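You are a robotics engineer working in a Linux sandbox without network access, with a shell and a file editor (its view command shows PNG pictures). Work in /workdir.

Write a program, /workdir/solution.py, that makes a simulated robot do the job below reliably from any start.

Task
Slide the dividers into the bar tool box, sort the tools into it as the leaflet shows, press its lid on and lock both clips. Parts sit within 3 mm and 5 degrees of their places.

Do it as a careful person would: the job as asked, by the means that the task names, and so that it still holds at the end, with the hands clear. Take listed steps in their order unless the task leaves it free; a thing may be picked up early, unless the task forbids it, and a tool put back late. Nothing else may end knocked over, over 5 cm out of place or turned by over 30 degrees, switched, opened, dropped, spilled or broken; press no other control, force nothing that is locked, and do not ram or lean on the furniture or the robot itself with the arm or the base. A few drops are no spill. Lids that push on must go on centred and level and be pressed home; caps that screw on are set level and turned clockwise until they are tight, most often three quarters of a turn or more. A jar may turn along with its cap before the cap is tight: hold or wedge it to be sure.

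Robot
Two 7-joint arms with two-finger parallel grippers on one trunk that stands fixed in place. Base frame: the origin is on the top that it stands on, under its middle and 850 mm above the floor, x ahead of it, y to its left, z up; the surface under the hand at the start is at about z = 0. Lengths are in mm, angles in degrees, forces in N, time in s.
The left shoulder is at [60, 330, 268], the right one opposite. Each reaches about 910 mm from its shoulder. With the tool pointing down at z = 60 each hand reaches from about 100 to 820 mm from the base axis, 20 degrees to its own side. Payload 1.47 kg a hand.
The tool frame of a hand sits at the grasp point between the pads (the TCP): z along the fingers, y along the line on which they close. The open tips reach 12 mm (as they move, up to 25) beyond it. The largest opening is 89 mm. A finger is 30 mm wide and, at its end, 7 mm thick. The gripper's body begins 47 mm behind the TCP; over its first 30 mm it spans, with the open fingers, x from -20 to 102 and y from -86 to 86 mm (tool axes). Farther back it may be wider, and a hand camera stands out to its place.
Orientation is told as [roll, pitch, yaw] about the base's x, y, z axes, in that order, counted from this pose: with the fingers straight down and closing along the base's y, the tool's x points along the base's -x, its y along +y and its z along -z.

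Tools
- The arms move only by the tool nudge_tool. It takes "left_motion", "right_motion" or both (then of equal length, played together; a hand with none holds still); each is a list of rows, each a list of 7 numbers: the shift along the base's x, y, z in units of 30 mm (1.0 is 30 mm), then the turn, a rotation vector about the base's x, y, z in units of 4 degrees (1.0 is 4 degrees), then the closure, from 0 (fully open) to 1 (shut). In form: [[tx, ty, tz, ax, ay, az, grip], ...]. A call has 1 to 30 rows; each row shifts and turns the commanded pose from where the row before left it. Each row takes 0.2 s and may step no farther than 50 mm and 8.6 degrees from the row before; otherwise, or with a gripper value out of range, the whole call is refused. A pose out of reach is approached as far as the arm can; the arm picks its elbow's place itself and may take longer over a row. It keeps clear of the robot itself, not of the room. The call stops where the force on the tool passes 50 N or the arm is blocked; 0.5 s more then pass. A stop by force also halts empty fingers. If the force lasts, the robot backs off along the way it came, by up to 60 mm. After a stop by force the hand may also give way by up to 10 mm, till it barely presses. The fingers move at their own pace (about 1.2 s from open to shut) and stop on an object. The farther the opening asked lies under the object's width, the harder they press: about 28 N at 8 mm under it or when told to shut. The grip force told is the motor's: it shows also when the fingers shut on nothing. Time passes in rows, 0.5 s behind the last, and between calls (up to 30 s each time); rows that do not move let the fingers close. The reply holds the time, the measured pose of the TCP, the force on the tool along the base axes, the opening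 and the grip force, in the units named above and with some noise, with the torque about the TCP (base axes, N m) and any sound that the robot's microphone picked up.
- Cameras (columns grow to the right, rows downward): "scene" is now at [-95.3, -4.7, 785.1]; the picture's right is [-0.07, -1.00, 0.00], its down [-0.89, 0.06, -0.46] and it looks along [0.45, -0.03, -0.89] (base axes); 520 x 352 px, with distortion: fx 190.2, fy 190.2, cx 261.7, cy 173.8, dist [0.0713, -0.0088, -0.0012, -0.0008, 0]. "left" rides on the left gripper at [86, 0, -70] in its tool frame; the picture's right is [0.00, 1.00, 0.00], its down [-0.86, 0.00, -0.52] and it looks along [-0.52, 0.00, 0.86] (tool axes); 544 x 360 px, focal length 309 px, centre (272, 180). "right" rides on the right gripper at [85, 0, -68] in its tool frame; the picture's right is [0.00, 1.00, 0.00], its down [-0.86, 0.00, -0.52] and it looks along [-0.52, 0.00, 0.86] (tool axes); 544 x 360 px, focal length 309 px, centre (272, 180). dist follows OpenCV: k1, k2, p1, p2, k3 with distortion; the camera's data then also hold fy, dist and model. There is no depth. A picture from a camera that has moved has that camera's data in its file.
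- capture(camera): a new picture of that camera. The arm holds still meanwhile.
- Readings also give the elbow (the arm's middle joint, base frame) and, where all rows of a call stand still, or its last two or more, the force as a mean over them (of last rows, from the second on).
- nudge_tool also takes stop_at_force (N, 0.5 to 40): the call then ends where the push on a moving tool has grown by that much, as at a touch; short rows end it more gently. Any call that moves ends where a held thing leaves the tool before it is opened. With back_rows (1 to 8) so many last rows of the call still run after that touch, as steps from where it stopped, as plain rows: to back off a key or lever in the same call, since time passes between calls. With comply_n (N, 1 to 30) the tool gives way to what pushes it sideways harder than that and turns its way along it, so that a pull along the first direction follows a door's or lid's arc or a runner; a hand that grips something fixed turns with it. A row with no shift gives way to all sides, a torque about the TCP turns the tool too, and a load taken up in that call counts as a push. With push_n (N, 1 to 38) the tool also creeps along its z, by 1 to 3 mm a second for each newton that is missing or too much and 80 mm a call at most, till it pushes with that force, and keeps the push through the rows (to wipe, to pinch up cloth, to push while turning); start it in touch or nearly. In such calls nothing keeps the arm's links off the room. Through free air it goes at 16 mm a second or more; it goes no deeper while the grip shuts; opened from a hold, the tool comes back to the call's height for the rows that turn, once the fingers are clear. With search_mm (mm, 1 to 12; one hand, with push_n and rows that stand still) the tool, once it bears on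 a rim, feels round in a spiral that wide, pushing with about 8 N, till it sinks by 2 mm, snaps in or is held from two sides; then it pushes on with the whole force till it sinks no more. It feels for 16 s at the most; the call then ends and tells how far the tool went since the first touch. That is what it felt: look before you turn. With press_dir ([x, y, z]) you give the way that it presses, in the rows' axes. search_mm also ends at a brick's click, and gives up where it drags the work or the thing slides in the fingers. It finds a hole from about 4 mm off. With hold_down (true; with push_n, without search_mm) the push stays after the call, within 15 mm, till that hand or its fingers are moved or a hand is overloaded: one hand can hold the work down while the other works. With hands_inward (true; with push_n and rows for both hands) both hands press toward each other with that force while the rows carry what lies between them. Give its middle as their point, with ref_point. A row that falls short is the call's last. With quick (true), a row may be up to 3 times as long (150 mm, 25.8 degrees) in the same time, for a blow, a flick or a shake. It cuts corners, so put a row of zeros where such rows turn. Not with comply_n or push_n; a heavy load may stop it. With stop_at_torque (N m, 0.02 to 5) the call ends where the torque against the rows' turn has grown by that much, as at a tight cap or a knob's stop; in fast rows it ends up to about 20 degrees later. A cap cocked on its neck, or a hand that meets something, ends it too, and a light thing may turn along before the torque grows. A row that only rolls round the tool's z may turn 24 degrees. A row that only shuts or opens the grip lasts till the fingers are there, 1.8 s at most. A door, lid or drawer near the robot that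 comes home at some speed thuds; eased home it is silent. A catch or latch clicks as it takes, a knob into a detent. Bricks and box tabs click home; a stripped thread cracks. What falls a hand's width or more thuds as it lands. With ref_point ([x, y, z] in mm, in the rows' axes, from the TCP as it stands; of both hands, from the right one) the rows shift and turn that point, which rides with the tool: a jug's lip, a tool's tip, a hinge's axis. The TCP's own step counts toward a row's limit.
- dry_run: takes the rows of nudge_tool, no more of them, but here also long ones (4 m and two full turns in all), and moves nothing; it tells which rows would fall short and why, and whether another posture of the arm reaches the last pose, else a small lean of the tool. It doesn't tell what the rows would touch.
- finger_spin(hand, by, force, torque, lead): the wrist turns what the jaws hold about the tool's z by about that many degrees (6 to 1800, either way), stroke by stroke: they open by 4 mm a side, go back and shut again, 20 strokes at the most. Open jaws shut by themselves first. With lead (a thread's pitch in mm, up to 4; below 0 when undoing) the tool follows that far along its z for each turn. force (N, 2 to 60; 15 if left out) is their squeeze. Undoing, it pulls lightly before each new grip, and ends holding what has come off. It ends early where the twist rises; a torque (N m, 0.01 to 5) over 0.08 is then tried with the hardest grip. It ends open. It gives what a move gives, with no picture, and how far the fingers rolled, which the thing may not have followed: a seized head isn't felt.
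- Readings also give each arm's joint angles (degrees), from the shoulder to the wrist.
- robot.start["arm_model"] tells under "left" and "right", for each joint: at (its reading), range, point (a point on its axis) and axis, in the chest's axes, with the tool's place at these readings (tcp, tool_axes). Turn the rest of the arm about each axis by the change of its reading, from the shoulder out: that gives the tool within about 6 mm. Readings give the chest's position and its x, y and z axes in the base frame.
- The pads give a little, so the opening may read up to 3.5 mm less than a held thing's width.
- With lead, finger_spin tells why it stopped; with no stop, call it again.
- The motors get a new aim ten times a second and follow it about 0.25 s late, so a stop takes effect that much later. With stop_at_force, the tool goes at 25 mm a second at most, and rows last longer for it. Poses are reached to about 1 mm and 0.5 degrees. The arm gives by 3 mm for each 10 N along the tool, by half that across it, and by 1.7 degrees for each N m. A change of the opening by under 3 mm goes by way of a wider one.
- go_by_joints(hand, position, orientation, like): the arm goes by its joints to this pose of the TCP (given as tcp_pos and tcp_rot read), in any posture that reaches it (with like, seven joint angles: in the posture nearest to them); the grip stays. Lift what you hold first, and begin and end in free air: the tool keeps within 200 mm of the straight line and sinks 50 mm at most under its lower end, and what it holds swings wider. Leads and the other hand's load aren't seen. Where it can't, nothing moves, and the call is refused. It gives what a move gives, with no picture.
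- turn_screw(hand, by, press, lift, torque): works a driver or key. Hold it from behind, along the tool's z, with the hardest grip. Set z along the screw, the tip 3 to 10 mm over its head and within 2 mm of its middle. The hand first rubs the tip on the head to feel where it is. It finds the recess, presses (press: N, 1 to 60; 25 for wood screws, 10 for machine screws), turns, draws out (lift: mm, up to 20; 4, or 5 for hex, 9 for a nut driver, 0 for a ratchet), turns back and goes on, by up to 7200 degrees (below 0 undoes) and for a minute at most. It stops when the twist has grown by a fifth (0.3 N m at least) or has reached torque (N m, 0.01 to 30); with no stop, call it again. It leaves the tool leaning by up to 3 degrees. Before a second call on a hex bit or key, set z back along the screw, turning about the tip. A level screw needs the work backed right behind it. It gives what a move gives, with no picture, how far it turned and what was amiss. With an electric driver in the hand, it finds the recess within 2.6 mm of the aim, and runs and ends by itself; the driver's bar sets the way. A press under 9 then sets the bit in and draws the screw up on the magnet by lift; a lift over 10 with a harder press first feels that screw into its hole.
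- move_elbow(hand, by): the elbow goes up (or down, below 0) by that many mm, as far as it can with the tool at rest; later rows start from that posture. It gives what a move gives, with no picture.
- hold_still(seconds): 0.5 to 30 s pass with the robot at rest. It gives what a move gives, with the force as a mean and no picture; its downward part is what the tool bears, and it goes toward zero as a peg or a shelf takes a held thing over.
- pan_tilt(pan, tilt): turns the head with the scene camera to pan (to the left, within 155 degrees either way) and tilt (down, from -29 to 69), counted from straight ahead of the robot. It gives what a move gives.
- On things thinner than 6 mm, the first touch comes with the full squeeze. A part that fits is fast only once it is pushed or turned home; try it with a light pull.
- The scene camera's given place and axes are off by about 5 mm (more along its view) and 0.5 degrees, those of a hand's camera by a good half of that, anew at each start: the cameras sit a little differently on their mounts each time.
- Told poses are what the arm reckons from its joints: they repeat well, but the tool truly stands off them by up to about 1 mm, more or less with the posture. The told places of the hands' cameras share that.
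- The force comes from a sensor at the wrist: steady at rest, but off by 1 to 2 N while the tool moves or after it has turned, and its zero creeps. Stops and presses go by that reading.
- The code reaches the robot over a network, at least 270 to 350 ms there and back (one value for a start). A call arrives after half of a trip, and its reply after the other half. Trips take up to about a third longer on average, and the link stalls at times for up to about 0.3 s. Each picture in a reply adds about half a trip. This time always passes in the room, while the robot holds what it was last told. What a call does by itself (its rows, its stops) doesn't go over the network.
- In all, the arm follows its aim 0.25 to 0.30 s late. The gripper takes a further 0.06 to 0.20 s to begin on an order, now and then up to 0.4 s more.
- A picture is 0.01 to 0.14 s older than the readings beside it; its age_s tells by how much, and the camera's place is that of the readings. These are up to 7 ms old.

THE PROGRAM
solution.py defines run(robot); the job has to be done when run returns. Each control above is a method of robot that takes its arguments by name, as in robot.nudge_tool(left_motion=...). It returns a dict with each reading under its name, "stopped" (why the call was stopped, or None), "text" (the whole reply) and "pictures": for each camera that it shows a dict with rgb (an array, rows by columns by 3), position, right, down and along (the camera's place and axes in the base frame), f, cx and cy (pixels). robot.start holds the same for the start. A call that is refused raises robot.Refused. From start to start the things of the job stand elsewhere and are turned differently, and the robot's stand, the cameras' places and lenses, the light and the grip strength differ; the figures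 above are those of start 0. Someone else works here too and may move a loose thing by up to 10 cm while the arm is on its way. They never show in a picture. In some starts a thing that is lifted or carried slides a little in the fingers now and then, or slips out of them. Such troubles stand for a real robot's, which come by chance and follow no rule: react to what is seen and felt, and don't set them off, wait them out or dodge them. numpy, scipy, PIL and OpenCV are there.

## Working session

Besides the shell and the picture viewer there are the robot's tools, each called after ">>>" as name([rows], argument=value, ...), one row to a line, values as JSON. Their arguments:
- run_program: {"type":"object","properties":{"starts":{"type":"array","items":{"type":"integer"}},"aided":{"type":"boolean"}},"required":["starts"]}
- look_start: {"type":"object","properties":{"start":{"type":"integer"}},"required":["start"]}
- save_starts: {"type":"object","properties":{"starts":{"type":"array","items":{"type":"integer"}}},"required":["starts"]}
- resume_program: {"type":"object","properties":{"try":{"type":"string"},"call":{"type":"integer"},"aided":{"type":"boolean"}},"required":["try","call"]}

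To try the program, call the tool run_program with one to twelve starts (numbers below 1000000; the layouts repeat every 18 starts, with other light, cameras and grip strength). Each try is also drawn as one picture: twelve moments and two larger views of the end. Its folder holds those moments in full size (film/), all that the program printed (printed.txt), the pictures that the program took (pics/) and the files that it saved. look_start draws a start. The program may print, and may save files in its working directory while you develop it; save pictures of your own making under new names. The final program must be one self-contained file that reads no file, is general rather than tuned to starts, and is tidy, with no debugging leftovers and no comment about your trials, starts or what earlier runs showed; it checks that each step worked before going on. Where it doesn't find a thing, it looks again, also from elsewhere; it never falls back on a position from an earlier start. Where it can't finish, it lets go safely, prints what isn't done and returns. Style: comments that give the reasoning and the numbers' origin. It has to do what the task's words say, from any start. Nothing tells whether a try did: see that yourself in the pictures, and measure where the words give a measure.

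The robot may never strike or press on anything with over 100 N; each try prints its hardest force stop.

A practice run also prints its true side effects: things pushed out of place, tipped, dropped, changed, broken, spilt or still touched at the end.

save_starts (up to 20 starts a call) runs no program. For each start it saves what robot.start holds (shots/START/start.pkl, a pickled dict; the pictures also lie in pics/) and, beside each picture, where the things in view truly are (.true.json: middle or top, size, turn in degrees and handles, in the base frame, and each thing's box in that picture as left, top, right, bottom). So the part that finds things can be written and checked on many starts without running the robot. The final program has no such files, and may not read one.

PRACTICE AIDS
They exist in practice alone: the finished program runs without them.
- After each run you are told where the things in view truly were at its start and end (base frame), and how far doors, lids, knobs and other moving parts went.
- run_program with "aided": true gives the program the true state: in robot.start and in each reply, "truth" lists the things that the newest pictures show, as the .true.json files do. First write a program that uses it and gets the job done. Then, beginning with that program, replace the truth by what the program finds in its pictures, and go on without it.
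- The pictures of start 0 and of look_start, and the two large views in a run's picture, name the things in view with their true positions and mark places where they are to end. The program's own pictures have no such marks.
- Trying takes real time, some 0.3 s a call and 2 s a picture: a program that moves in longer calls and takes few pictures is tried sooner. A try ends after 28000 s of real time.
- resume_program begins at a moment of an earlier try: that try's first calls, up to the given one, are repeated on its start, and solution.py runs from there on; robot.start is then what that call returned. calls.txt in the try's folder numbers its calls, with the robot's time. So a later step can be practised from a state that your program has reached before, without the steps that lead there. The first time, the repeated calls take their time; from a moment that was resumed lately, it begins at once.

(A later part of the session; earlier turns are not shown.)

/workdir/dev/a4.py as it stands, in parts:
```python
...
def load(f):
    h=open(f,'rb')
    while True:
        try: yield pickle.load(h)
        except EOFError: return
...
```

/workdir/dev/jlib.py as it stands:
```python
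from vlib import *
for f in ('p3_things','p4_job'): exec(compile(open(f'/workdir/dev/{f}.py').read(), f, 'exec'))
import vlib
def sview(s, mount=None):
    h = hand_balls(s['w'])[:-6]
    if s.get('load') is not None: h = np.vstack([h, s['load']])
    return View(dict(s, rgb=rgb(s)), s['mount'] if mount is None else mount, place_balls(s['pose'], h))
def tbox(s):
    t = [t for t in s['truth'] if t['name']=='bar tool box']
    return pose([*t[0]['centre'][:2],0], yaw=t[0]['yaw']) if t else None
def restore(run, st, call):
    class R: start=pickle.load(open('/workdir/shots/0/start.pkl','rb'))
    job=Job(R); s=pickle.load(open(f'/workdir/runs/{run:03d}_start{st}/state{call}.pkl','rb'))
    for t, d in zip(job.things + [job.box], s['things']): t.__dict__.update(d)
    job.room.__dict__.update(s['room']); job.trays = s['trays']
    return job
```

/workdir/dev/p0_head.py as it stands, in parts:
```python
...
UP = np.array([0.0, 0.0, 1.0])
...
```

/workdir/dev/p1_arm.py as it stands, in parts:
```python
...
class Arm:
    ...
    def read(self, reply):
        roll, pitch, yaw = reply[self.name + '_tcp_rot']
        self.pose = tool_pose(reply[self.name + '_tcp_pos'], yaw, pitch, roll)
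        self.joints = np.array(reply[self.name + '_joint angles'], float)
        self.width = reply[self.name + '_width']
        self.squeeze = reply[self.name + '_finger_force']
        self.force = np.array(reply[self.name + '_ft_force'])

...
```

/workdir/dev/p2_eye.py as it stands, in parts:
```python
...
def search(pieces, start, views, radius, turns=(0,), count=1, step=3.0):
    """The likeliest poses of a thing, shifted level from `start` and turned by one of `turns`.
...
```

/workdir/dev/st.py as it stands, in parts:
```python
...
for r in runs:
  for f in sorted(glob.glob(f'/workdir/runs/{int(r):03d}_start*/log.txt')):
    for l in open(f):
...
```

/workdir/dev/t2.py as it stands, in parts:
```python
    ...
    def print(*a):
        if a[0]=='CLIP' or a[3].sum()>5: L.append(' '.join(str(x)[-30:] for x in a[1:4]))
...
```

>>> run_program(starts=[36,37,39,40,41,42,43,46,47,49,51,53], aided=true)

```text
start 36: the program ran to its end; ended at 1127 s after 555 calls; force stops 0; side effects: none; picture: runs/042_start36/film.png
truly, at the start (base frame, mm): bar tool box middle [333.0, -66.0, 43.0], turned -90.0 degrees; long divider middle [345.0, 371.0, 34.0], turned 0.0 degrees; cross divider middle [420.0, 331.0, 34.0], turned 0.0 degrees; cross divider middle [270.0, 331.0, 34.0], turned 0.0 degrees; short divider middle [250.0, 291.0, 34.0], turned 0.0 degrees; sticker roll middle [270.0, 237.0, 26.0], turned -90.0 degrees; spare charger middle [511.0, 55.0, 29.0], turned 47.0 degrees; cased whisk middle [564.0, 282.0, 53.0], turned -8.0 degrees; straw bundle middle [336.0, -253.0, 15.0], turned -5.0 degrees; straw bundle middle [319.0, -290.0, 15.0], turned -5.0 degrees; small measuring cup middle [87.0, 31.0, 24.0], turned -180.0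 degrees; small measuring cup middle [301.0, 447.0, 24.0], turned 71.0 degrees; small measuring cup middle [461.0, 136.0, 30.0], turned -79.0 degrees; tool box lid middle [314.0, -410.0, 24.0], turned -5.0 degrees; left lid clip middle [333.0, 73.0, 58.0], turned to 149.5 degrees (shut 0.0, open 150.0); right lid clip middle [333.0, -204.0, 58.0], turned to 149.5 degrees (shut 0.0, open 150.0)
truly, at the end (base frame, mm): bar tool box middle [331.0, -62.0, 43.0], turned -90.0 degrees; long divider middle [372.0, -61.0, 32.0], turned -90.0 degrees; cross divider middle [306.0, -21.0, 32.0], turned 0.0 degrees; cross divider middle [307.0, -102.0, 32.0], turned 1.0 degrees; short divider middle [306.0, 19.0, 32.0], turned 90.0 degrees; sticker roll middle [273.0, 19.0, 24.0], turned -148.0 degrees; spare charger middle [339.0, 19.0, 33.0], turned 90.0 degrees; cased whisk middle [305.0, -144.0, 31.0], turned -89.0 degrees; straw bundle middle [390.0, -63.0, 13.0], turned 90.0 degrees; straw bundle middle [410.0, -62.0, 13.0], turned 90.0 degrees; small measuring cup middle [305.0, -62.0, 56.0], turned -126.0 degrees; small measuring cup middle [304.0, -62.0, 42.0], turned -157.0 degrees; small measuring cup middle [304.0, -62.0, 28.0], turned -41.0 degrees; tool box lid middle [331.0, -62.0, 97.0], turned 90.0 degrees; water pitcher lid middle [616.0, 488.0, 288.0], turned -111.0 degrees; right tool tray middle [317.0, -374.0, 5.0], turned -95.0 degrees
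truly, parts that move: left lid clip turns from 0 (shut) to 150 (open) degrees: 149.5 at the start, 149.5 to 150 on the way, 150 at the end; right lid clip turns from 0 (shut) to 150 (open) degrees: 149.5 at the start, 149.5 to 150 on the way, 150 at the end; middle bench drawer slides from 0 (shut) to 340 (open) mm: 0 at the start, 0 to 0 on the way, 0 at the end

start 37: the program ran to its end; ended at 1031 s after 504 calls; force stops 0; side effects: none; picture: runs/042_start37/film.png
truly, at the start (base frame, mm): bar tool box middle [243.0, -99.0, 43.0], turned -4.0 degrees; long divider middle [345.0, 371.0, 34.0], turned 0.0 degrees; cross divider middle [420.0, 331.0, 34.0], turned 0.0 degrees; cross divider middle [270.0, 331.0, 34.0], turned 0.0 degrees; short divider middle [250.0, 291.0, 34.0], turned 0.0 degrees; sticker roll middle [116.0, 70.0, 20.0], turned 76.0 degrees; spare charger middle [267.0, 152.0, 35.0], turned -72.0 degrees; cased whisk middle [279.0, 489.0, 53.0], turned 59.0 degrees; straw bundle middle [433.0, -101.0, 9.0], turned -93.0 degrees; straw bundle middle [368.0, -292.0, 15.0], turned -4.0 degrees; small measuring cup middle [99.0, 206.0, 24.0], turned -113.0 degrees; small measuring cup middle [386.0, 55.0, 24.0], turned -8.0 degrees; small measuring cup middle [424.0, 237.0, 30.0], turned -102.0 degrees; tool box lid middle [365.0, -412.0, 24.0], turned -4.0 degrees; right lid clip middle [381.0, -109.0, 58.0], turned to 149.6 degrees (shut 0.0, open 150.0); left tool tray middle [345.0, 255.0, 10.0], turned -90.0 degrees
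truly, at the end (base frame, mm): bar tool box middle [240.0, -102.0, 43.0], turned -4.0 degrees; long divider middle [242.0, -61.0, 32.0], turned -4.0 degrees; cross divider middle [197.0, -124.0, 32.0], turned -94.0 degrees; cross divider middle [278.0, -129.0, 32.0], turned -94.0 degrees; short divider middle [156.0, -121.0, 32.0], turned -4.0 degrees; sticker roll middle [156.0, -154.0, 24.0], turned 85.0 degrees; spare charger middle [159.0, -87.0, 33.0], turned 176.0 degrees; cased whisk middle [318.0, -132.0, 31.0], turned 176.0 degrees; straw bundle middle [243.0, -43.0, 13.0], turned -4.0 degrees; straw bundle middle [246.0, -22.0, 13.0], turned -4.0 degrees; small measuring cup middle [237.0, -127.0, 42.0], turned -46.0 degrees; small measuring cup middle [236.0, -127.0, 56.0], turned -107.0 degrees; small measuring cup middle [237.0, -127.0, 28.0], turned -88.0 degrees; tool box lid middle [365.0, -412.0, 24.0], turned -4.0 degrees; water pitcher lid middle [616.0, 488.0, 288.0], turned -111.0 degrees
truly, parts that move: right lid clip turns from 0 (shut) to 150 (open) degrees: 149.6 at the start, 149.6 to 150 on the way, 150 at the end; left lid clip turns from 0 (shut) to 150 (open) degrees: 149.6 at the start, 149.6 to 150 on the way, 150 at the end; middle bench drawer slides from 0 (shut) to 340 (open) mm: 0 at the start, 0 to 0 on the way, 0 at the end

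start 39: the program ran to its end; ended at 1504 s after 751 calls; force stops 0; side effects: none; picture: runs/042_start39/film.png
truly, at the start (base frame, mm): bar tool box middle [310.0, -175.0, 43.0], turned -176.0 degrees; long divider middle [345.0, 271.0, 34.0], turned 0.0 degrees; cross divider middle [420.0, 231.0, 34.0], turned 0.0 degrees; cross divider middle [270.0, 231.0, 34.0], turned 0.0 degrees; short divider middle [250.0, 191.0, 34.0], turned 0.0 degrees; sticker roll middle [270.0, 137.0, 26.0], turned -90.0 degrees; spare charger middle [232.0, 364.0, 29.0], turned -30.0 degrees; cased whisk middle [437.0, 137.0, 59.0], turned 158.0 degrees; straw bundle middle [342.0, -348.0, 15.0], turned -11.0 degrees; straw bundle middle [321.0, -383.0, 15.0], turned -11.0 degrees; small measuring cup middle [223.0, 47.0, 30.0], turned -72.0 degrees; small measuring cup middle [371.0, -4.0, 24.0], turned -60.0 degrees; small measuring cup middle [466.0, 35.0, 30.0], turned 135.0 degrees; tool box lid middle [305.0, -502.0, 24.0], turned -11.0 degrees; left lid clip middle [448.0, -164.0, 58.0], turned to 149.6 degrees (shut 0.0, open 150.0); left tool tray middle [345.0, 155.0, 10.0], turned -90.0 degrees
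truly, at the end (base frame, mm): bar tool box middle [300.0, -179.0, 43.0], turned -179.0 degrees; long divider middle [299.0, -220.0, 32.0], turned 1.0 degrees; cross divider middle [339.0, -153.0, 32.0], turned -90.0 degrees; cross divider middle [259.0, -155.0, 32.0], turned -90.0 degrees; short divider middle [379.0, -153.0, 32.0], turned 0.0 degrees; sticker roll middle [379.0, -121.0, 24.0], turned 61.0 degrees; spare charger middle [380.0, -185.0, 33.0], turned -179.0 degrees; cased whisk middle [632.0, 171.0, 27.0], turned 71.0 degrees; straw bundle middle [301.0, -238.0, 13.0], turned 1.0 degrees; straw bundle middle [301.0, -259.0, 13.0], turned 1.0 degrees; small measuring cup middle [301.0, -155.0, 28.0], turned -149.0 degrees; small measuring cup middle [300.0, -155.0, 56.0], turned -152.0 degrees; small measuring cup middle [300.0, -155.0, 42.0], turned 173.0 degrees; tool box lid middle [305.0, -502.0, 24.0], turned -11.0 degrees; right tool tray middle [311.0, -467.0, 5.0], turned -101.0 degrees; water pitcher lid middle [616.0, 388.0, 288.0], turned -111.0 degrees
truly, parts that move: left lid clip turns from 0 (shut) to 150 (open) degrees: 149.6 at the start, 149.6 to 150 on the way, 150 at the end; right lid clip turns from 0 (shut) to 150 (open) degrees: 149.6 at the start, 149.6 to 150 on the way, 150 at the end; left bench drawer slides from 0 (shut) to 340 (open) mm: 0 at the start, 0 to 0 on the way, 0 at the end

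start 40: the program ran to its end; ended at 2263 s after 1139 calls; force stops 0; side effects: tb cup0 is still touched; picture: runs/042_start40/film.png
truly, at the start (base frame, mm): bar tool box middle [317.0, -15.0, 43.0], turned 91.0 degrees; long divider middle [345.0, 421.0, 34.0], turned 0.0 degrees; cross divider middle [420.0, 381.0, 34.0], turned 0.0 degrees; cross divider middle [270.0, 381.0, 34.0], turned 0.0 degrees; short divider middle [250.0, 341.0, 34.0], turned 0.0 degrees; sticker roll middle [368.0, 536.0, 20.0], turned -54.0 degrees; spare charger middle [451.0, 216.0, 35.0], turned -39.0 degrees; cased whisk middle [262.0, 536.0, 53.0], turned -115.0 degrees; straw bundle middle [310.0, -202.0, 15.0], turned 0.0 degrees; straw bundle middle [296.0, -240.0, 15.0], turned 0.0 degrees; small measuring cup middle [233.0, 256.0, 30.0], turned 5.0 degrees; small measuring cup middle [70.0, 82.0, 24.0], turned -75.0 degrees; small measuring cup middle [485.0, 74.0, 24.0], turned 111.0 degrees; tool box lid middle [301.0, -360.0, 24.0], turned 0.0 degrees; tool box leaflet middle [644.0, 45.0, 133.0], turned -91.0 degrees; right lid clip middle [315.0, 123.0, 58.0], turned to 149.6 degrees (shut 0.0, open 150.0)
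truly, at the end (base frame, mm): bar tool box middle [315.0, -15.0, 43.0], turned 94.0 degrees; long divider middle [274.0, -18.0, 32.0], turned -86.0 degrees; cross divider middle [342.0, -54.0, 32.0], turned 4.0 degrees; cross divider middle [338.0, 27.0, 32.0], turned -176.0 degrees; short divider middle [345.0, -95.0, 32.0], turned -87.0 degrees; sticker roll middle [377.0, -92.0, 24.0], turned -19.0 degrees; spare charger middle [311.0, -96.0, 33.0], turned -87.0 degrees; cased whisk middle [262.0, 536.0, 53.0], turned -115.0 degrees; straw bundle middle [310.0, -202.0, 15.0], turned 0.0 degrees; straw bundle middle [296.0, -240.0, 15.0], turned 0.0 degrees; small measuring cup middle [341.0, -13.0, 76.0], turned -34.0 degrees; small measuring cup middle [70.0, 82.0, 24.0], turned -75.0 degrees; small measuring cup middle [311.0, -12.0, 28.0], turned 44.0 degrees; tool box lid middle [301.0, -360.0, 24.0], turned 0.0 degrees; right lid clip middle [307.0, 123.0, 58.0], turned to 150.0 degrees (shut 0.0, open 150.0); left lid clip middle [324.0, -153.0, 58.0], turned to 150.0 degrees (shut 0.0, open 150.0)
truly, parts that move: right lid clip turns from 0 (shut) to 150 (open) degrees: 149.6 at the start, 149.6 to 150 on the way, 150 at the end; left lid clip turns from 0 (shut) to 150 (open) degrees: 149.6 at the start, 149.6 to 150 on the way, 150 at the end; pocket scale tare key slides from 0 (shut) to 2 (open) mm: -0 at the start, -0 to -0 on the way, -0 at the end; middle bench drawer slides from 0 (shut) to 340 (open) mm: 0 at the start, 0 to 0 on the way, 0 at the end; pocket scale power key slides from 0 (shut) to 2 (open) mm: -0 at the start, -0 to -0 on the way, -0 at the end
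CRASH ^^^^^^^^^
  File "solution.py", line 2300, in call
    if s.n > MAXCALLS: raise RuntimeError('too many calls')
                       ^^^^^^^^^^^^^^^^^^^^^^^^^^^^^^^^^^^^
RuntimeError: too many calls

CRASH n': rows}, **options))
                     ~~~~~~~~~~~~~~~~~~~~~^^^^^^^^^^^^^^^^^^^^^^^^^^^^^^^^^^^^^^^^^^^^
  File "solution.py", line 2300, in call
    if s.n > MAXCALLS: raise RuntimeError('too many calls')
                       ^^^^^^^^^^^^^^^^^^^^^^^^^^^^^^^^^^^^
RuntimeError: too many calls

start 41: the program ran to its end; ended at 1241 s after 612 calls; force stops 0; side effects: none; picture: runs/042_start41/film.png
truly, at the start (base frame, mm): bar tool box middle [358.0, -161.0, 43.0], turned -95.0 degrees; long divider middle [345.0, 271.0, 34.0], turned 0.0 degrees; cross divider middle [420.0, 231.0, 34.0], turned 0.0 degrees; cross divider middle [270.0, 231.0, 34.0], turned 0.0 degrees; short divider middle [250.0, 191.0, 34.0], turned 0.0 degrees; sticker roll middle [79.0, -128.0, 20.0], turned -57.0 degrees; spare charger middle [502.0, -154.0, 29.0], turned 119.0 degrees; cased whisk middle [568.0, 166.0, 53.0], turned -149.0 degrees; straw bundle middle [339.0, -355.0, 15.0], turned 3.0 degrees; straw bundle middle [327.0, -394.0, 15.0], turned 3.0 degrees; small measuring cup middle [109.0, 60.0, 24.0], turned -146.0 degrees; small measuring cup middle [316.0, 360.0, 24.0], turned -93.0 degrees; small measuring cup middle [462.0, 36.0, 30.0], turned -40.0 degrees; tool box lid middle [340.0, -514.0, 24.0], turned 3.0 degrees; right lid clip middle [346.0, -299.0, 58.0], turned to 149.6 degrees (shut 0.0, open 150.0); left lid clip middle [370.0, -23.0, 58.0], turned to 149.6 degrees (shut 0.0, open 150.0)
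truly, at the end (base frame, mm): bar tool box middle [362.0, -161.0, 43.0], turned -97.0 degrees; long divider middle [403.0, -165.0, 32.0], turned 83.0 degrees; cross divider middle [343.0, -117.0, 32.0], turned -7.0 degrees; cross divider middle [332.0, -197.0, 32.0], turned -7.0 degrees; short divider middle [348.0, -78.0, 32.0], turned 82.0 degrees; sticker roll middle [316.0, -74.0, 24.0], turned 150.0 degrees; spare charger middle [380.0, -80.0, 33.0], turned 83.0 degrees; cased whisk middle [327.0, -239.0, 31.0], turned 83.0 degrees; straw bundle middle [339.0, -355.0, 15.0], turned 3.0 degrees; straw bundle middle [431.0, -170.0, 13.0], turned 79.0 degrees; small measuring cup middle [337.0, -158.0, 56.0], turned -99.0 degrees; small measuring cup middle [338.0, -157.0, 28.0], turned 171.0 degrees; small measuring cup middle [337.0, -158.0, 42.0], turned -11.0 degrees; tool box lid middle [340.0, -514.0, 24.0], turned 3.0 degrees; right tool tray middle [338.0, -478.0, 5.0], turned -87.0 degrees; water pitcher lid middle [616.0, 388.0, 288.0], turned -111.0 degrees
truly, parts that move: right lid clip turns from 0 (shut) to 150 (open) degrees: 149.6 at the start, 149.6 to 150 on the way, 150 at the end; left lid clip turns from 0 (shut) to 150 (open) degrees: 149.6 at the start, 149.6 to 150 on the way, 150 at the end; middle bench drawer slides from 0 (shut) to 340 (open) mm: 0 at the start, 0 to 0 on the way, 0 at the end

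start 42: the program ran to its end; ended at 1051 s after 523 calls; force stops 1, the hardest at 51 N; side effects: none; picture: runs/042_start42/film.png
truly, at the start (base frame, mm): bar tool box middle [356.0, -80.0, 43.0], turned -15.0 degrees; long divider middle [345.0, 371.0, 34.0], turned 0.0 degrees; cross divider middle [420.0, 331.0, 34.0], turned 0.0 degrees; cross divider middle [270.0, 331.0, 34.0], turned 0.0 degrees; short divider middle [250.0, 291.0, 34.0], turned 0.0 degrees; sticker roll middle [350.0, 276.0, 26.0], turned -2.0 degrees; spare charger middle [316.0, 89.0, 29.0], turned 60.0 degrees; cased whisk middle [568.0, 266.0, 53.0], turned 127.0 degrees; straw bundle middle [350.0, -247.0, 15.0], turned -1.0 degrees; straw bundle middle [335.0, -285.0, 15.0], turned -1.0 degrees; small measuring cup middle [220.0, 96.0, 24.0], turned 177.0 degrees; small measuring cup middle [125.0, 123.0, 24.0], turned 35.0 degrees; small measuring cup middle [470.0, 147.0, 30.0], turned -166.0 degrees; tool box lid middle [339.0, -405.0, 24.0], turned -1.0 degrees; right lid clip middle [490.0, -116.0, 58.0], turned to 149.6 degrees (shut 0.0, open 150.0); water pitcher lid middle [616.0, 488.0, 288.0], turned -111.0 degrees
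truly, at the end (base frame, mm): bar tool box middle [361.0, -79.0, 43.0], turned -17.0 degrees; long divider middle [373.0, -39.0, 32.0], turned -17.0 degrees; cross divider middle [315.0, -91.0, 32.0], turned -107.0 degrees; cross divider middle [392.0, -115.0, 32.0], turned -107.0 degrees; short divider middle [276.0, -79.0, 32.0], turned -17.0 degrees; sticker roll middle [266.0, -111.0, 24.0], turned -80.0 degrees; spare charger middle [286.0, -48.0, 33.0], turned 163.0 degrees; cased whisk middle [430.0, -126.0, 31.0], turned 163.0 degrees; straw bundle middle [379.0, -23.0, 13.0], turned -17.0 degrees; straw bundle middle [383.0, -3.0, 13.0], turned -17.0 degrees; small measuring cup middle [354.0, -102.0, 42.0], turned 17.0 degrees; small measuring cup middle [354.0, -101.0, 56.0], turned 65.0 degrees; small measuring cup middle [355.0, -102.0, 28.0], turned 14.0 degrees; tool box lid middle [361.0, -79.0, 97.0], turned -17.0 degrees; water pitcher lid middle [616.0, 488.0, 288.0], turned -111.0 degrees
truly, parts that move: right lid clip turns from 0 (shut) to 150 (open) degrees: 149.6 at the start, 149.6 to 150 on the way, 150 at the end; left lid clip turns from 0 (shut) to 150 (open) degrees: 149.6 at the start, 149.6 to 150 on the way, 150 at the end; middle bench drawer slides from 0 (shut) to 340 (open) mm: 0 at the start, 0 to 0 on the way, 0 at the end

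start 43: the program ran to its end; ended at 2195 s after 1114 calls; force stops 0; side effects: none; picture: runs/042_start43/film.png
truly, at the start (base frame, mm): bar tool box middle [259.0, -118.0, 43.0], turned 179.0 degrees; long divider middle [345.0, 371.0, 34.0], turned 0.0 degrees; cross divider middle [420.0, 331.0, 34.0], turned 0.0 degrees; cross divider middle [270.0, 331.0, 34.0], turned 0.0 degrees; short divider middle [250.0, 291.0, 34.0], turned 0.0 degrees; sticker roll middle [352.0, 467.0, 20.0], turned -120.0 degrees; spare charger middle [541.0, 241.0, 29.0], turned 157.0 degrees; cased whisk middle [388.0, 184.0, 59.0], turned 93.0 degrees; straw bundle middle [358.0, -257.0, 15.0], turned 1.0 degrees; straw bundle middle [345.0, -295.0, 15.0], turned 1.0 degrees; small measuring cup middle [98.0, 150.0, 24.0], turned 124.0 degrees; small measuring cup middle [288.0, 50.0, 24.0], turned 112.0 degrees; small measuring cup middle [485.0, -78.0, 24.0], turned 94.0 degrees; tool box lid middle [353.0, -415.0, 24.0], turned 1.0 degrees; left lid clip middle [398.0, -120.0, 58.0], turned to 149.6 degrees (shut 0.0, open 150.0); tool box leaflet middle [643.0, -50.0, 133.0], turned -92.0 degrees
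truly, at the end (base frame, mm): bar tool box middle [262.0, -113.0, 43.0], turned 179.0 degrees; long divider middle [262.0, -155.0, 32.0], turned -1.0 degrees; cross divider middle [304.0, -89.0, 32.0], turned -91.0 degrees; cross divider middle [223.0, -88.0, 32.0], turned -91.0 degrees; short divider middle [344.0, -90.0, 32.0], turned 179.0 degrees; sticker roll middle [345.0, -58.0, 24.0], turned 72.0 degrees; spare charger middle [342.0, -123.0, 33.0], turned -176.0 degrees; cased whisk middle [181.0, -87.0, 31.0], turned 0.0 degrees; straw bundle middle [358.0, -257.0, 15.0], turned 1.0 degrees; straw bundle middle [107.0, -342.0, 9.0], turned 117.0 degrees; small measuring cup middle [85.0, 123.0, 24.0], turned 151.0 degrees; small measuring cup middle [266.0, -75.0, 70.0], turned -42.0 degrees; small measuring cup middle [265.0, -88.0, 28.0], turned 58.0 degrees; tool box lid middle [353.0, -415.0, 24.0], turned 1.0 degrees; water pitcher lid middle [616.0, 488.0, 288.0], turned -111.0 degrees
truly, parts that move: left lid clip turns from 0 (shut) to 150 (open) degrees: 149.6 at the start, 149.6 to 150 on the way, 150 at the end; right lid clip turns from 0 (shut) to 150 (open) degrees: 149.6 at the start, 149.6 to 150 on the way, 150 at the end; middle bench drawer slides from 0 (shut) to 340 (open) mm: 0 at the start, 0 to 0 on the way, 0 at the end
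CRASH tolist())
  File "solution.py", line 2300, in call
    if s.n > MAXCALLS: raise RuntimeError('too many calls')
                       ^^^^^^^^^^^^^^^^^^^^^^^^^^^^^^^^^^^^
RuntimeError: too many calls

CRASH n': rows}, **options))
                     ~~~~~~~~~~~~~~~~~~~~~^^^^^^^^^^^^^^^^^^^^^^^^^^^^^^^^^^^^^^^^^^^^
  File "solution.py", line 2300, in call
    if s.n > MAXCALLS: raise RuntimeError('too many calls')
                       ^^^^^^^^^^^^^^^^^^^^^^^^^^^^^^^^^^^^
RuntimeError: too many calls

start 46: the program ran to its end; ended at 2484 s after 1125 calls; force stops 0; side effects: tb whisk is still touched; picture: runs/042_start46/film.png
truly, at the start (base frame, mm): bar tool box middle [289.0, -200.0, 43.0], turned 170.0 degrees; long divider middle [295.0, 271.0, 34.0], turned 0.0 degrees; cross divider middle [370.0, 231.0, 34.0], turned 0.0 degrees; cross divider middle [220.0, 231.0, 34.0], turned 0.0 degrees; short divider middle [200.0, 191.0, 34.0], turned 0.0 degrees; sticker roll middle [497.0, 170.0, 20.0], turned -169.0 degrees; spare charger middle [274.0, -26.0, 29.0], turned 142.0 degrees; cased whisk middle [400.0, 145.0, 59.0], turned -90.0 degrees; straw bundle middle [296.0, -356.0, 15.0], turned 0.0 degrees; straw bundle middle [283.0, -394.0, 15.0], turned 0.0 degrees; small measuring cup middle [191.0, 90.0, 30.0], turned -159.0 degrees; small measuring cup middle [6.0, 149.0, 24.0], turned 7.0 degrees; small measuring cup middle [324.0, 353.0, 24.0], turned -84.0 degrees; tool box lid middle [289.0, -514.0, 24.0], turned 0.0 degrees; left lid clip middle [425.0, -225.0, 58.0], turned to 149.6 degrees (shut 0.0, open 150.0); tool box leaflet middle [593.0, -134.0, 133.0], turned -89.0 degrees
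truly, at the end (base frame, mm): bar tool box middle [287.0, -210.0, 43.0], turned 171.0 degrees; long divider middle [282.0, -251.0, 32.0], turned -9.0 degrees; cross divider middle [332.0, -192.0, 32.0], turned -99.0 degrees; cross divider middle [252.0, -179.0, 32.0], turned 81.0 degrees; short divider middle [372.0, -198.0, 32.0], turned -9.0 degrees; sticker roll middle [377.0, -166.0, 24.0], turned 120.0 degrees; spare charger middle [365.0, -230.0, 33.0], turned 171.0 degrees; cased whisk middle [212.0, -169.0, 88.0], turned 155.0 degrees; straw bundle middle [298.0, -388.0, 15.0], turned 0.0 degrees; straw bundle middle [284.0, -410.0, 15.0], turned 0.0 degrees; small measuring cup middle [291.0, -184.0, 28.0], turned -133.0 degrees; small measuring cup middle [214.0, -135.0, 26.0], turned 154.0 degrees; small measuring cup middle [291.0, -184.0, 42.0], turned 130.0 degrees; tool box lid middle [289.0, -517.0, 24.0], turned 0.0 degrees; right lid clip middle [151.0, -188.0, 58.0], turned to 150.0 degrees (shut 0.0, open 150.0); left lid clip middle [424.0, -232.0, 58.0], turned to 150.0 degrees (shut 0.0, open 150.0)
truly, parts that move: left lid clip turns from 0 (shut) to 150 (open) degrees: 149.6 at the start, 149.6 to 150 on the way, 150 at the end; right lid clip turns from 0 (shut) to 150 (open) degrees: 149.6 at the start, 149.6 to 150 on the way, 150 at the end; left bench drawer slides from 0 (shut) to 340 (open) mm: 0 at the start, 0 to 0 on the way, 0 at the end; middle bench drawer slides from 0 (shut) to 340 (open) mm: 0 at the start, 0 to 0 on the way, 0 at the end; coffee scale tare key slides from 0 (shut) to 2 (open) mm: -0 at the start, -0 to -0 on the way, -0 at the end
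CRASH ^^^^^^^^^
  File "solution.py", line 2300, in call
    if s.n > MAXCALLS: raise RuntimeError('too many calls')
                       ^^^^^^^^^^^^^^^^^^^^^^^^^^^^^^^^^^^^
RuntimeError: too many calls

CRASH n': rows}, **options))
                     ~~~~~~~~~~~~~~~~~~~~~^^^^^^^^^^^^^^^^^^^^^^^^^^^^^^^^^^^^^^^^^^^^
  File "solution.py", line 2300, in call
    if s.n > MAXCALLS: raise RuntimeError('too many calls')
                       ^^^^^^^^^^^^^^^^^^^^^^^^^^^^^^^^^^^^
RuntimeError: too many calls

start 47: the program ran to its end; ended at 678 s after 290 calls; force stops 0; side effects: none; picture: runs/042_start47/film.png
truly, at the start (base frame, mm): bar tool box middle [217.0, -91.0, 43.0], turned -96.0 degrees; long divider middle [307.0, 336.0, 34.0], turned 1.0 degrees; cross divider middle [383.0, 298.0, 34.0], turned 1.0 degrees; cross divider middle [233.0, 294.0, 34.0], turned 1.0 degrees; short divider middle [214.0, 254.0, 34.0], turned 1.0 degrees; sticker roll middle [110.0, 206.0, 20.0], turned 0.0 degrees; spare charger middle [388.0, 136.0, 35.0], turned 149.0 degrees; cased whisk middle [400.0, -48.0, 53.0], turned -71.0 degrees; straw bundle middle [285.0, -302.0, 15.0], turned 2.0 degrees; straw bundle middle [272.0, -340.0, 15.0], turned 2.0 degrees; small measuring cup middle [228.0, 114.0, 30.0], turned 14.0 degrees; small measuring cup middle [434.0, 245.0, 30.0], turned 74.0 degrees; small measuring cup middle [313.0, 124.0, 30.0], turned -128.0 degrees; tool box lid middle [282.0, -460.0, 24.0], turned 2.0 degrees; tool box leaflet middle [591.0, -80.0, 133.0], turned -93.0 degrees; left tool tray middle [310.0, 220.0, 10.0], turned -89.0 degrees
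truly, at the end (base frame, mm): bar tool box middle [217.0, -90.0, 43.0], turned -96.0 degrees; long divider middle [219.0, -74.0, 47.0], turned -59.0 degrees; cross divider middle [383.0, 298.0, 34.0], turned 1.0 degrees; cross divider middle [233.0, 294.0, 34.0], turned 1.0 degrees; short divider middle [214.0, 254.0, 34.0], turned 1.0 degrees; sticker roll middle [110.0, 206.0, 20.0], turned 0.0 degrees; spare charger middle [388.0, 136.0, 35.0], turned 149.0 degrees; cased whisk middle [400.0, -48.0, 53.0], turned -71.0 degrees; straw bundle middle [285.0, -302.0, 15.0], turned 2.0 degrees; straw bundle middle [272.0, -340.0, 15.0], turned 2.0 degrees; small measuring cup middle [228.0, 114.0, 30.0], turned 14.0 degrees; small measuring cup middle [434.0, 245.0, 30.0], turned 74.0 degrees; small measuring cup middle [313.0, 124.0, 30.0], turned -128.0 degrees; tool box lid middle [282.0, -460.0, 24.0], turned 2.0 degrees; water pitcher lid middle [566.0, 438.0, 288.0], turned -111.0 degrees; right tool tray middle [280.0, -424.0, 5.0], turned -88.0 degrees
truly, parts that move: right lid clip turns from 0 (shut) to 150 (open) degrees: 149.6 at the start, 149.6 to 149.6 on the way, 149.6 at the end; left lid clip turns from 0 (shut) to 150 (open) degrees: 149.6 at the start, 149.6 to 149.6 on the way, 149.6 at the end

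start 49: the program ran to its end; ended at 1954 s after 906 calls; force stops 0; side effects: none; picture: runs/042_start49/film.png
truly, at the start (base frame, mm): bar tool box middle [317.0, -60.0, 43.0], turned -89.0 degrees; long divider middle [295.0, 371.0, 34.0], turned 0.0 degrees; cross divider middle [370.0, 331.0, 34.0], turned 0.0 degrees; cross divider middle [220.0, 331.0, 34.0], turned 0.0 degrees; short divider middle [200.0, 291.0, 34.0], turned 0.0 degrees; sticker roll middle [192.0, 170.0, 26.0], turned -158.0 degrees; spare charger middle [422.0, 140.0, 35.0], turned -36.0 degrees; cased whisk middle [233.0, 453.0, 53.0], turned -135.0 degrees; straw bundle middle [288.0, -239.0, 15.0], turned 2.0 degrees; straw bundle middle [275.0, -277.0, 15.0], turned 2.0 degrees; small measuring cup middle [36.0, 140.0, 24.0], turned -154.0 degrees; small measuring cup middle [285.0, 157.0, 30.0], turned -85.0 degrees; small measuring cup middle [116.0, 32.0, 24.0], turned 13.0 degrees; tool box lid middle [284.0, -397.0, 24.0], turned 2.0 degrees; right lid clip middle [320.0, -199.0, 58.0], turned to 149.5 degrees (shut 0.0, open 150.0); left lid clip middle [315.0, 78.0, 58.0], turned to 149.5 degrees (shut 0.0, open 150.0)
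truly, at the end (base frame, mm): bar tool box middle [314.0, -62.0, 43.0], turned -89.0 degrees; long divider middle [355.0, -60.0, 32.0], turned -89.0 degrees; cross divider middle [288.0, -22.0, 32.0], turned 2.0 degrees; cross divider middle [291.0, -103.0, 32.0], turned 2.0 degrees; short divider middle [177.0, 242.0, 9.0], turned 17.0 degrees; sticker roll middle [254.0, 18.0, 24.0], turned -141.0 degrees; spare charger middle [321.0, 19.0, 33.0], turned -89.0 degrees; cased whisk middle [291.0, -143.0, 31.0], turned 91.0 degrees; straw bundle middle [373.0, -60.0, 13.0], turned 91.0 degrees; straw bundle middle [394.0, -61.0, 13.0], turned 91.0 degrees; small measuring cup middle [289.0, -64.0, 56.0], turned 168.0 degrees; small measuring cup middle [288.0, -63.0, 28.0], turned -155.0 degrees; small measuring cup middle [288.0, -64.0, 42.0], turned -76.0 degrees; tool box lid middle [285.0, -398.0, 24.0], turned 2.0 degrees; water pitcher lid middle [566.0, 488.0, 288.0], turned -111.0 degrees; water pitcher middle [549.0, 494.0, 150.0], turned -111.0 degrees
truly, parts that move: right lid clip turns from 0 (shut) to 150 (open) degrees: 149.5 at the start, 149.5 to 150 on the way, 150 at the end; left lid clip turns from 0 (shut) to 150 (open) degrees: 149.5 at the start, 149.5 to 150 on the way, 150 at the end; middle bench drawer slides from 0 (shut) to 340 (open) mm: 0 at the start, 0 to 0 on the way, 0 at the end; left bench drawer slides from 0 (shut) to 340 (open) mm: 0 at the start, 0 to 0 on the way, 0 at the end; pocket scale tare key slides from 0 (shut) to 2 (open) mm: -0 at the start, -0 to -0 on the way, -0 at the end; coffee scale tare key slides from 0 (shut) to 2 (open) mm: -0 at the start, -0 to -0 on the way, -0 at the end

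start 51: the program ran to its end; ended at 1302 s after 630 calls; force stops 0; side effects: none; picture: runs/042_start51/film.png
truly, at the start (base frame, mm): bar tool box middle [333.0, -34.0, 43.0], turned -86.0 degrees; long divider middle [332.0, 407.0, 34.0], turned 0.0 degrees; cross divider middle [407.0, 367.0, 34.0], turned 0.0 degrees; cross divider middle [257.0, 368.0, 34.0], turned 0.0 degrees; short divider middle [237.0, 328.0, 34.0], turned 0.0 degrees; sticker roll middle [240.0, 280.0, 26.0], turned 100.0 degrees; spare charger middle [171.0, -142.0, 29.0], turned 122.0 degrees; cased whisk middle [415.0, 277.0, 59.0], turned -97.0 degrees; straw bundle middle [344.0, -256.0, 15.0], turned -3.0 degrees; straw bundle middle [329.0, -293.0, 15.0], turned -3.0 degrees; small measuring cup middle [127.0, 46.0, 24.0], turned -94.0 degrees; small measuring cup middle [266.0, 184.0, 30.0], turned -37.0 degrees; small measuring cup middle [450.0, 198.0, 30.0], turned -170.0 degrees; tool box lid middle [329.0, -413.0, 24.0], turned -3.0 degrees; right lid clip middle [342.0, -172.0, 58.0], turned to 149.5 degrees (shut 0.0, open 150.0); left lid clip middle [325.0, 105.0, 58.0], turned to 149.5 degrees (shut 0.0, open 150.0)
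truly, at the end (base frame, mm): bar tool box middle [335.0, -36.0, 43.0], turned -87.0 degrees; long divider middle [376.0, -33.0, 32.0], turned -87.0 degrees; cross divider middle [307.0, 3.0, 32.0], turned 4.0 degrees; cross divider middle [312.0, -78.0, 32.0], turned 4.0 degrees; short divider middle [305.0, 44.0, 32.0], turned -87.0 degrees; sticker roll middle [271.0, 41.0, 24.0], turned 150.0 degrees; spare charger middle [338.0, 45.0, 33.0], turned -86.0 degrees; cased whisk middle [314.0, -118.0, 31.0], turned 94.0 degrees; straw bundle middle [395.0, -32.0, 13.0], turned 93.0 degrees; straw bundle middle [415.0, -32.0, 13.0], turned 93.0 degrees; small measuring cup middle [310.0, -38.0, 56.0], turned -56.0 degrees; small measuring cup middle [310.0, -38.0, 42.0], turned -67.0 degrees; small measuring cup middle [309.0, -38.0, 28.0], turned 144.0 degrees; tool box lid middle [335.0, -36.0, 97.0], turned 93.0 degrees; water pitcher lid middle [616.0, 488.0, 288.0], turned -111.0 degrees; right tool tray middle [331.0, -377.0, 5.0], turned -93.0 degrees
truly, parts that move: right lid clip turns from 0 (shut) to 150 (open) degrees: 149.5 at the start, 149.5 to 150 on the way, 150 at the end; left lid clip turns from 0 (shut) to 150 (open) degrees: 149.5 at the start, 149.5 to 150 on the way, 150 at the end; middle bench drawer slides from 0 (shut) to 340 (open) mm: 0 at the start, 0 to 0 on the way, 0 at the end; left bench drawer slides from 0 (shut) to 340 (open) mm: 0 at the start, 0 to 0 on the way, 0 at the end

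start 53: the program ran to its end; ended at 1459 s after 671 calls; force stops 0; side effects: none; picture: runs/042_start53/film.png
truly, at the start (base frame, mm): bar tool box middle [346.0, -156.0, 43.0], turned -93.0 degrees; long divider middle [345.0, 271.0, 34.0], turned 0.0 degrees; cross divider middle [420.0, 231.0, 34.0], turned 0.0 degrees; cross divider middle [270.0, 231.0, 34.0], turned 0.0 degrees; short divider middle [250.0, 191.0, 34.0], turned 0.0 degrees; sticker roll middle [104.0, -8.0, 20.0], turned 156.0 degrees; spare charger middle [69.0, 135.0, 29.0], turned 76.0 degrees; cased whisk middle [398.0, 52.0, 59.0], turned 96.0 degrees; straw bundle middle [363.0, -351.0, 15.0], turned -1.0 degrees; straw bundle middle [491.0, -163.0, 9.0], turned -95.0 degrees; small measuring cup middle [188.0, -232.0, 24.0], turned -21.0 degrees; small measuring cup middle [334.0, 353.0, 24.0], turned 159.0 degrees; small measuring cup middle [295.0, 71.0, 30.0], turned 176.0 degrees; tool box lid middle [352.0, -508.0, 24.0], turned -1.0 degrees; right lid clip middle [339.0, -294.0, 58.0], turned to 149.5 degrees (shut 0.0, open 150.0); left lid clip middle [353.0, -17.0, 58.0], turned to 149.5 degrees (shut 0.0, open 150.0)
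truly, at the end (base frame, mm): bar tool box middle [344.0, -169.0, 43.0], turned -100.0 degrees; long divider middle [385.0, -175.0, 32.0], turned 80.0 degrees; cross divider middle [326.0, -124.0, 32.0], turned 170.0 degrees; cross divider middle [313.0, -204.0, 32.0], turned -9.0 degrees; short divider middle [333.0, -84.0, 32.0], turned -100.0 degrees; sticker roll middle [302.0, -81.0, 24.0], turned 130.0 degrees; spare charger middle [367.0, -91.0, 33.0], turned -100.0 degrees; cased whisk middle [306.0, -245.0, 31.0], turned -100.0 degrees; straw bundle middle [405.0, -177.0, 13.0], turned 80.0 degrees; straw bundle middle [424.0, -181.0, 13.0], turned -100.0 degrees; small measuring cup middle [319.0, -165.0, 56.0], turned 58.0 degrees; small measuring cup middle [319.0, -165.0, 42.0], turned 94.0 degrees; small measuring cup middle [319.0, -165.0, 28.0], turned -139.0 degrees; tool box lid middle [344.0, -169.0, 97.0], turned 80.0 degrees; water pitcher lid middle [616.0, 388.0, 288.0], turned -111.0 degrees; right tool tray middle [353.0, -472.0, 5.0], turned -91.0 degrees
truly, parts that move: right lid clip turns from 0 (shut) to 150 (open) degrees: 149.5 at the start, 149.5 to 150 on the way, 150 at the end; left lid clip turns from 0 (shut) to 150 (open) degrees: 149.5 at the start, 149.5 to 150 on the way, 150 at the end
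```

```bash
cd /workdir/dev && cat > sume.py <<'E'
#!/usr/bin/env python3
# sume.py RUN: one token per forced drop: thing phase position -> ok(calls)/FAIL
import sys, glob, re
for d in sorted(glob.glob(f'/workdir/runs/{int(sys.argv[1]):03d}_start*')):
    P = open(d + '/log.txt').read().split('\nSTEP ')[1:]; out = []
    for part in P:
        m = re.search(r'NOTE DROP (\w+) \[(.*?)\]', part); bad = 'GAVE UP' in part or 'too many' in part or 'left so' in part and float(re.search(r'seen (\S+) mm', part)[1]) > 5
        if m or bad: out.append(re.sub(r' cpu.*', '', part.split('\n')[0]).replace(' call ', '#').replace(' divider', '').replace(' ', '') + (' ' + m[1][0] + ','.join(x[:-1] for x in m[2].split()) if m else '') + (' FAIL' if bad else ''))
    print(d.split('start')[1], ' | '.join(out))
E
chmod +x sume.py; ./sume.py 42; grep -B2 -A1 'passe\|over 50\|51' ../runs/042_start42/log.txt | grep -i -B2 'stopped\|force on' | head -4 | cut -c1-330
```

```text
36 charger#149 d-81,8,119 | stickerroll#168 t-280,-62,140 | cup2#254 t-477,-30,144 | whitestraws#405 t170,0,174 | lid#465 t203,-13,138
37 short#128 l-21,394,146 | charger#167 d-81,8,106 | stickerroll#201 l-137,163,138 | whisk#339 t10,480,163 | blackstraws#438 t160,10,163
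39 stickerroll#174 t0,-259,140 | cup1#237 t48,-159,144 | whisk#387 t-141,-288,172 FAIL | blackstraws#502 d6,59,159 FAIL
40 charger#137 t-66,0,149 | cup1#273 d0,-25,108 FAIL | cup2#559 FAIL
41 short#121 l-337,-134,104 | charger#169 t-49,76,149 | stickerroll#243 d-88,-58,77 | cup1#268 d-0,-25,113 | whisk#344 t-242,136,162 | whitestraws#424 t64,58,196 FAIL
42 charger#138 t-79,104,148 | stickerroll#206 t-93,251,140 | cup3#319 t-6,-21,144 | whisk#337 d78,-32,96 | whitestraws#379 t-7,62,202 | lid#478 t51,-223,138
43 short#114 t-61,-102,148 | charger#185 d-81,8,138 | stickerroll#204 d-88,-59,77 | cup2#274 t-8,-77,144 FAIL | cup3#508 FAIL | whisk#987 t55,-58,159 | whitestraws#1032 t-16,90,203 FAIL
46 long#45 d-1,42,92 | rightcross#99 l143,-412,79 | charger#182 t18,-126,149 | stickerroll#270 d-88,-58,70 | cup2#342 t58,-443,145 | cup3#411 t79,-87,144 FAIL | whisk#678 d78,-32,132 FAIL
47 long#47 t-97,41,148 FAIL
49 short#115 t-177,-54,148 FAIL | whisk#490 t-45,-41,160 | blackstraws#861 t10,58,193
51 long#46 l-441,26,122 | charger#175 d-81,8,75 | stickerroll#218 t-221,-74,140 | cup2#344 t-437,-25,152 | whisk#456 l-308,103,131 | blackstraws#551 d6,59,189 | lid#579 t85,-7,138
53 charger#170 t-212,-187,150 | cup1#253 t-38,-31,144 | cup3#430 d0,-25,65 | whisk#459 t-164,6,163 | whitestraws#531 t-21,107,184 | blackstraws#573 t16,58,190 | lid#629 t242,48,138
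   #199 captu l {'camera': 'left'} INHAND[0,0,0] tilt 0/0
   #200 nudge l  d=[-0.1,0.0,-35.8] t=412.9 [282.2,-56.6,131.7] [0.0,-30.1,164.6] F[-3.0,1.3,-0.9] T[-0.07,-0.29,0.15] w=24.0/27.7 INHAND[1,0,0] tilt 0/0
   #201 nudge l {'stop_at_force': 3.0} d=[0.1,-0.3,-83.1] t=417.5 [282.2,-56.8,51.4] [0.1,-30.0,164.6] F[0.4,0.0,0.6] T[-0.02,0.0,0.01] w=24.0/27.8 INHAND[0,0,0] tilt 0/0 stopped in row 17 (left hand): FORCE
--
```

```bash
cd /workdir/dev; ./sumd.py 42 39 40 47 49 | grep -v '^==' | grep -v 'cup 2#559' | cut -c1-600; ./sumd.py 42 43 46 | grep 'cup 2#274\|cup 3#411' | cut -c1-500; grep -n 'stopped in row' ../runs/042_start42/log.txt | grep -v 'FORCE\|left the tool' | cut -c1-300
```

```text
39 whisk#387 Cwhisk left 1.4 0.8 53.2 x2|!it slipped out of the left|!the left camera cannot be brought x11|e.77 [631 170 27][-1 -1 0] 90/90 x8|!no hand can get at the x21|!the left hand does not get x11|e.78 [631 170 27][-1 -1 0] 90/90 x3|!whisk: the left hand does not
39 black straws#502 Cstraws right 1.5 1.0 19.2|Cstraws right 1.9 1.0 19.2|!it slipped out of the right|!it is not to be seen|e.47 [330 -229 13][0 -1 0] 0/60|e.27 [425 -202 75][95 26 62] 1/60|e.28 [441 -125 9][111 103 -4] 0/60|e.00 x5|e.75 [330 -229 13][0 -1 0] 0/60|!no hand can get at the x19|L17.1|e.47 [328 -231 13][0 -2 0] 0/60|L17.0|e.48 [326 -231 13][0 -1 0] 0/60|L16.8 x2|e.47 [324 -232 13][-1 -1 0] 0/60|L16.3 x2|e.49 [324 -233 13][0 -1 0] 0/60|L16.5 x2|e.49 [323 -234 13][0 -1 0] 0/60|e.47 [322 -235 13][0 -1 0] 0/60|e.48 [320 -237 13][0 -2 0] 0/60|e.50 [319 -237 13][0 -1 0] 0/60|L15.9|e.45
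40 cup 1#273 C1 right 1.3 0.0 51.5|C1 right 1.4 0.0 51.5|!it was not where it had x2|C1 left 1.5 0.0 51.5|C1 left 1.3 0.0 51.5|!it slipped out of the left|!it is not to be seen|e.55 [297 -1 37][-14 5 4] 17/44|e.53 [576 -75 31][265 -69 -2] 68/44|e.00 x8|!the left arm finds no clear x2|!the left camera cannot be brought|e.43 [577 19 28][266 25 -5] 75/44|e.53 [575 -137 30][264 -131 -3] 70/44|!the cup 1 is nowhere to|e.58 [298 -3 64][-13 3 31] 176/44|e.53 [575 26 33][264 32 0] 89/44|Cright 18.4 0.0 51.5 RELAY|!it slipped out of the right|L9.2 x3|L9.1 x4|!the fingers did not get down x6|L10.1 x2|L1
47 long#47 Cleft 4.9 1.3 3 x2|Cleft 4.8 1.3 3|!it slipped out of the left x3|e.78 [307 336 34][0 0 0] 0/0|!it is not to be seen x2|e.88 [220 -84 11][1 0 0] 90/90|Cleft 5.0 2.0 54.3 RELAY|e.86 [218 -84 11][-1 0 0] 90/90|Cleft 5.2 2.0 54.3 RELAY|e.00 x9|e.52 [279 -367 44][60 -293 -3] 4/93|e.53 [290 -367 44][71 -293 -3] 4/93 x2|e.65 [280 -551 34][61 -477 -14] 0/93 x2|e.51 [296 -367 43][77 -293 -4] 4/93|!the long divider is nowhere to x2|e.53 [280 -367 43][61 -293 -4] 4/93|e.51 [296 -367 44][77 -293 -3] 4/93|e.63 [252 -552 34][33 -478 -14] 180/93
49 short#115 Cleft 8.8 1.3 3|Cleft 8.3 1.3 3|!it slipped out of the left|e.00 [180 233 8][-1 -1 -1] 90/90|Cright 12.8 3.2 54.3 RELAY|e.92 [183 234 8][2 0 -1] 90/90|Cright 12.3 3.2 54.3 RELAY|!the fingers closed to 0.0 mm x4|Cright 15.3 3.2 54.3 RELAY|e.00 [180 239 8][1 1 -1] 90/90|Cright 19.2 3.2 54.3 RELAY|Cright 22.2 3.2 54.3 RELAY|e.96 [180 239 8][2 1 -1] 90/91|Cright 27.2 3.2 54.3 RELAY|Cright 30.2 3.2 54.3 RELAY|e.97 [178 244 8][2 1 -1] 90/91|!no hand can get at the x3|!the right hand does not get|e.99 [175 242 8][-1 -1 -1] 90/91|Cleft 40.7 3.2 54.3 RELAY|e.98 [184 238 8][-1 -1 -1] 90/91|
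43 cup 2#274 C2 right 0.2 0.0 51.5 x2|!it slipped out of the right|!it is not to be seen|e.00 x7|e.45 [251 -109 30][-11 -21 2] 90/0|e.36 [213 -264 106][-49 -176 78] 73/0|e.59 [572 -168 32][310 -80 4] 68/0 x2|e.41 [582 108 26][318 183 -44] 90/109|e.44 [357 -275 32][95 -187 4] 90/0|!no hand can get at the x18|!the right hand does not get x9|e.46 [573 -169 26][311 -81 -2] 90/0|e.52 [569 -219 56][307 -131 28] 90/0|e.44 [571 -100 26][309 -12 -2] 90/0|e.49 [573 -67 26][311 21 -2] 90/0|e.45 [572 -107 2
46 cup 3#411 C3 left 6.2 1.0 51.5|C3 left 6.4 1.0 51.5|!it slipped out of the left|!it is not to be seen|e.37 [202 -159 42][-16 -34 16] 95/74|e.00 x14|!the right arm finds no clear x48|!the right camera cannot be brought x7|e.43 [301 -373 32][7 -198 4] 90/0|e.44 [571 -120 86][277 55 44] 89/0|e.47 [172 -248 45][-46 -123 19] 75/74|!the left camera cannot be brought x7|e.44 [530 -317 23][236 -142 -5] 74/0|e.44 [569 -260 26][275 -85 -2] 90/0|!the cup 3 is nowhere to x2|e.35 [215 -165 30][-3 -40 4] 9
549:   #405 nudge r  d=[-0.7,-0.4,-93.0] t=813.0 [418.3,-21.4,94.3] [1.3,0.0,-100.3] F[-2.3,-1.3,3.8] T[-0.02,0.07,-0.01] w=0.0/21.6 stopped in row 4 (right hand): the force on the tool passed its limit at 51 N (the readings are from after the stop)
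```

```bash
cd /workdir/dev && sed -n 538,553p ../runs/042_start42/log.txt | cut -c1-150 | sed 's/T\[.*\] w/w/'; cat > v11.py <<'E'
from jlib import *
ims=[]
for st,tag,lo in ((40,'inspect cup 1',273),(43,'inspect cup 2',274),(46,'inspect cup 3',411),(47,'inspect long',120),(49,'examine short',115),(39,'examine whisk',420)):
    S=[s for s in load(42,st) if s['call']>lo and (s['tag'].startswith(tag) or tag.startswith('inspect') and s['tag']=='locate box' and s['call']>lo+(38 if st==40 else 14))]
    if st==47 and not S: S=[s for s in load(42,st) if s['tag']=='locate box'][-1:]
    ims.append(rgb(S[0]))
cv2.imwrite('/tmp/m.png',cv2.resize(np.vstack([np.hstack(ims[:3]),np.hstack(ims[3:])])[...,::-1],None,fx=.85,fy=.85))
E
python3 v11.py
```

```text
   #398 go_by r  t=801.9 [412.2,-29.7,159.7] [-0.1,7.9,-105.3] F[-0.2,0.0,-0.1] w=0.0/21.8 q[38,0,0,131,7,43,-41]
   #399 nudge r  d=[0.1,-0.4,-42.3] t=803.1 [412.7,-30.6,117.5] [-0.1,8.0,-105.4] F[-0.1,0.2,-0.3] w=0.0/21.8
   #400 nudge r {'stop_at_force': 3} d=[-0.4,0.5,-68.1] t=805.2 [412.4,-30.4,96.0] [-0.1,7.9,-105.4] F[-0.1,0.0,0.2] w=0.0/21.2 sto
   #401 nudge r {'stop_at_force': 3} d=[-0.1,0.3,-46.6] t=806.5 [412.7,-30.2,95.9] [-0.1,7.9,-105.4] F[0.0,0.0,0.0] w=0.0/21.5 stop
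   left 46.5
RAISE Trouble the fingers did not get down to it
   #402 nudge r  d=[0.0,0.0,79.1] t=808.2 [412.0,-30.7,175.2] [0.1,8.1,-105.4] F[-0.1,0.0,-0.4] w=0.0/21.2
white straws: the fingers did not get down to it
RAISE NoWay no hand can get at the white straws
   #403 nudge r  d=[0.0,0.0,0.0] t=809.7 [412.1,-30.4,175.1] [0.1,8.1,-105.4] F[0.0,0.0,-0.1] w=0.0/22.1
   #404 go_by r  t=811.1 [414.3,-25.7,159.7] [-0.1,0.2,-99.9] F[0.1,-0.1,0.0] w=0.0/21.9 q[50,4,-10,124,1,52,-40]
   #405 nudge r  d=[-0.7,-0.4,-93.0] t=813.0 [418.3,-21.4,94.3] [1.3,0.0,-100.3] F[-2.3,-1.3,3.8] w=0.0/21.6 stopped in row 4 (rig
   #406 nudge r {'stop_at_force': 2} d=[-4.7,-4.7,-59.6] t=814.3 [418.8,-21.6,94.3] [1.3,0.2,-100.2] F[-1.4,-0.7,2.9] w=0.0/0.1 st
   #407 nudge r {'stop_at_force': 2} d=[-5.2,-4.5,-59.6] t=815.6 [418.7,-21.7,94.3] [1.3,0.2,-100.2] F[-1.5,-0.8,2.8] w=0.0/0.1 st
   left 60.0
   #408 nudge r {'push_n': 2.5,'press_dir': [-0.0,-0.0,-1.0]} d=[0.0,0.0,0.0] t=818.5 [418.8,-21.4,94.6] [1.4,0.3,-100.2] F[-0.9,-0.1,2.4] T[-0.03,-0.
```

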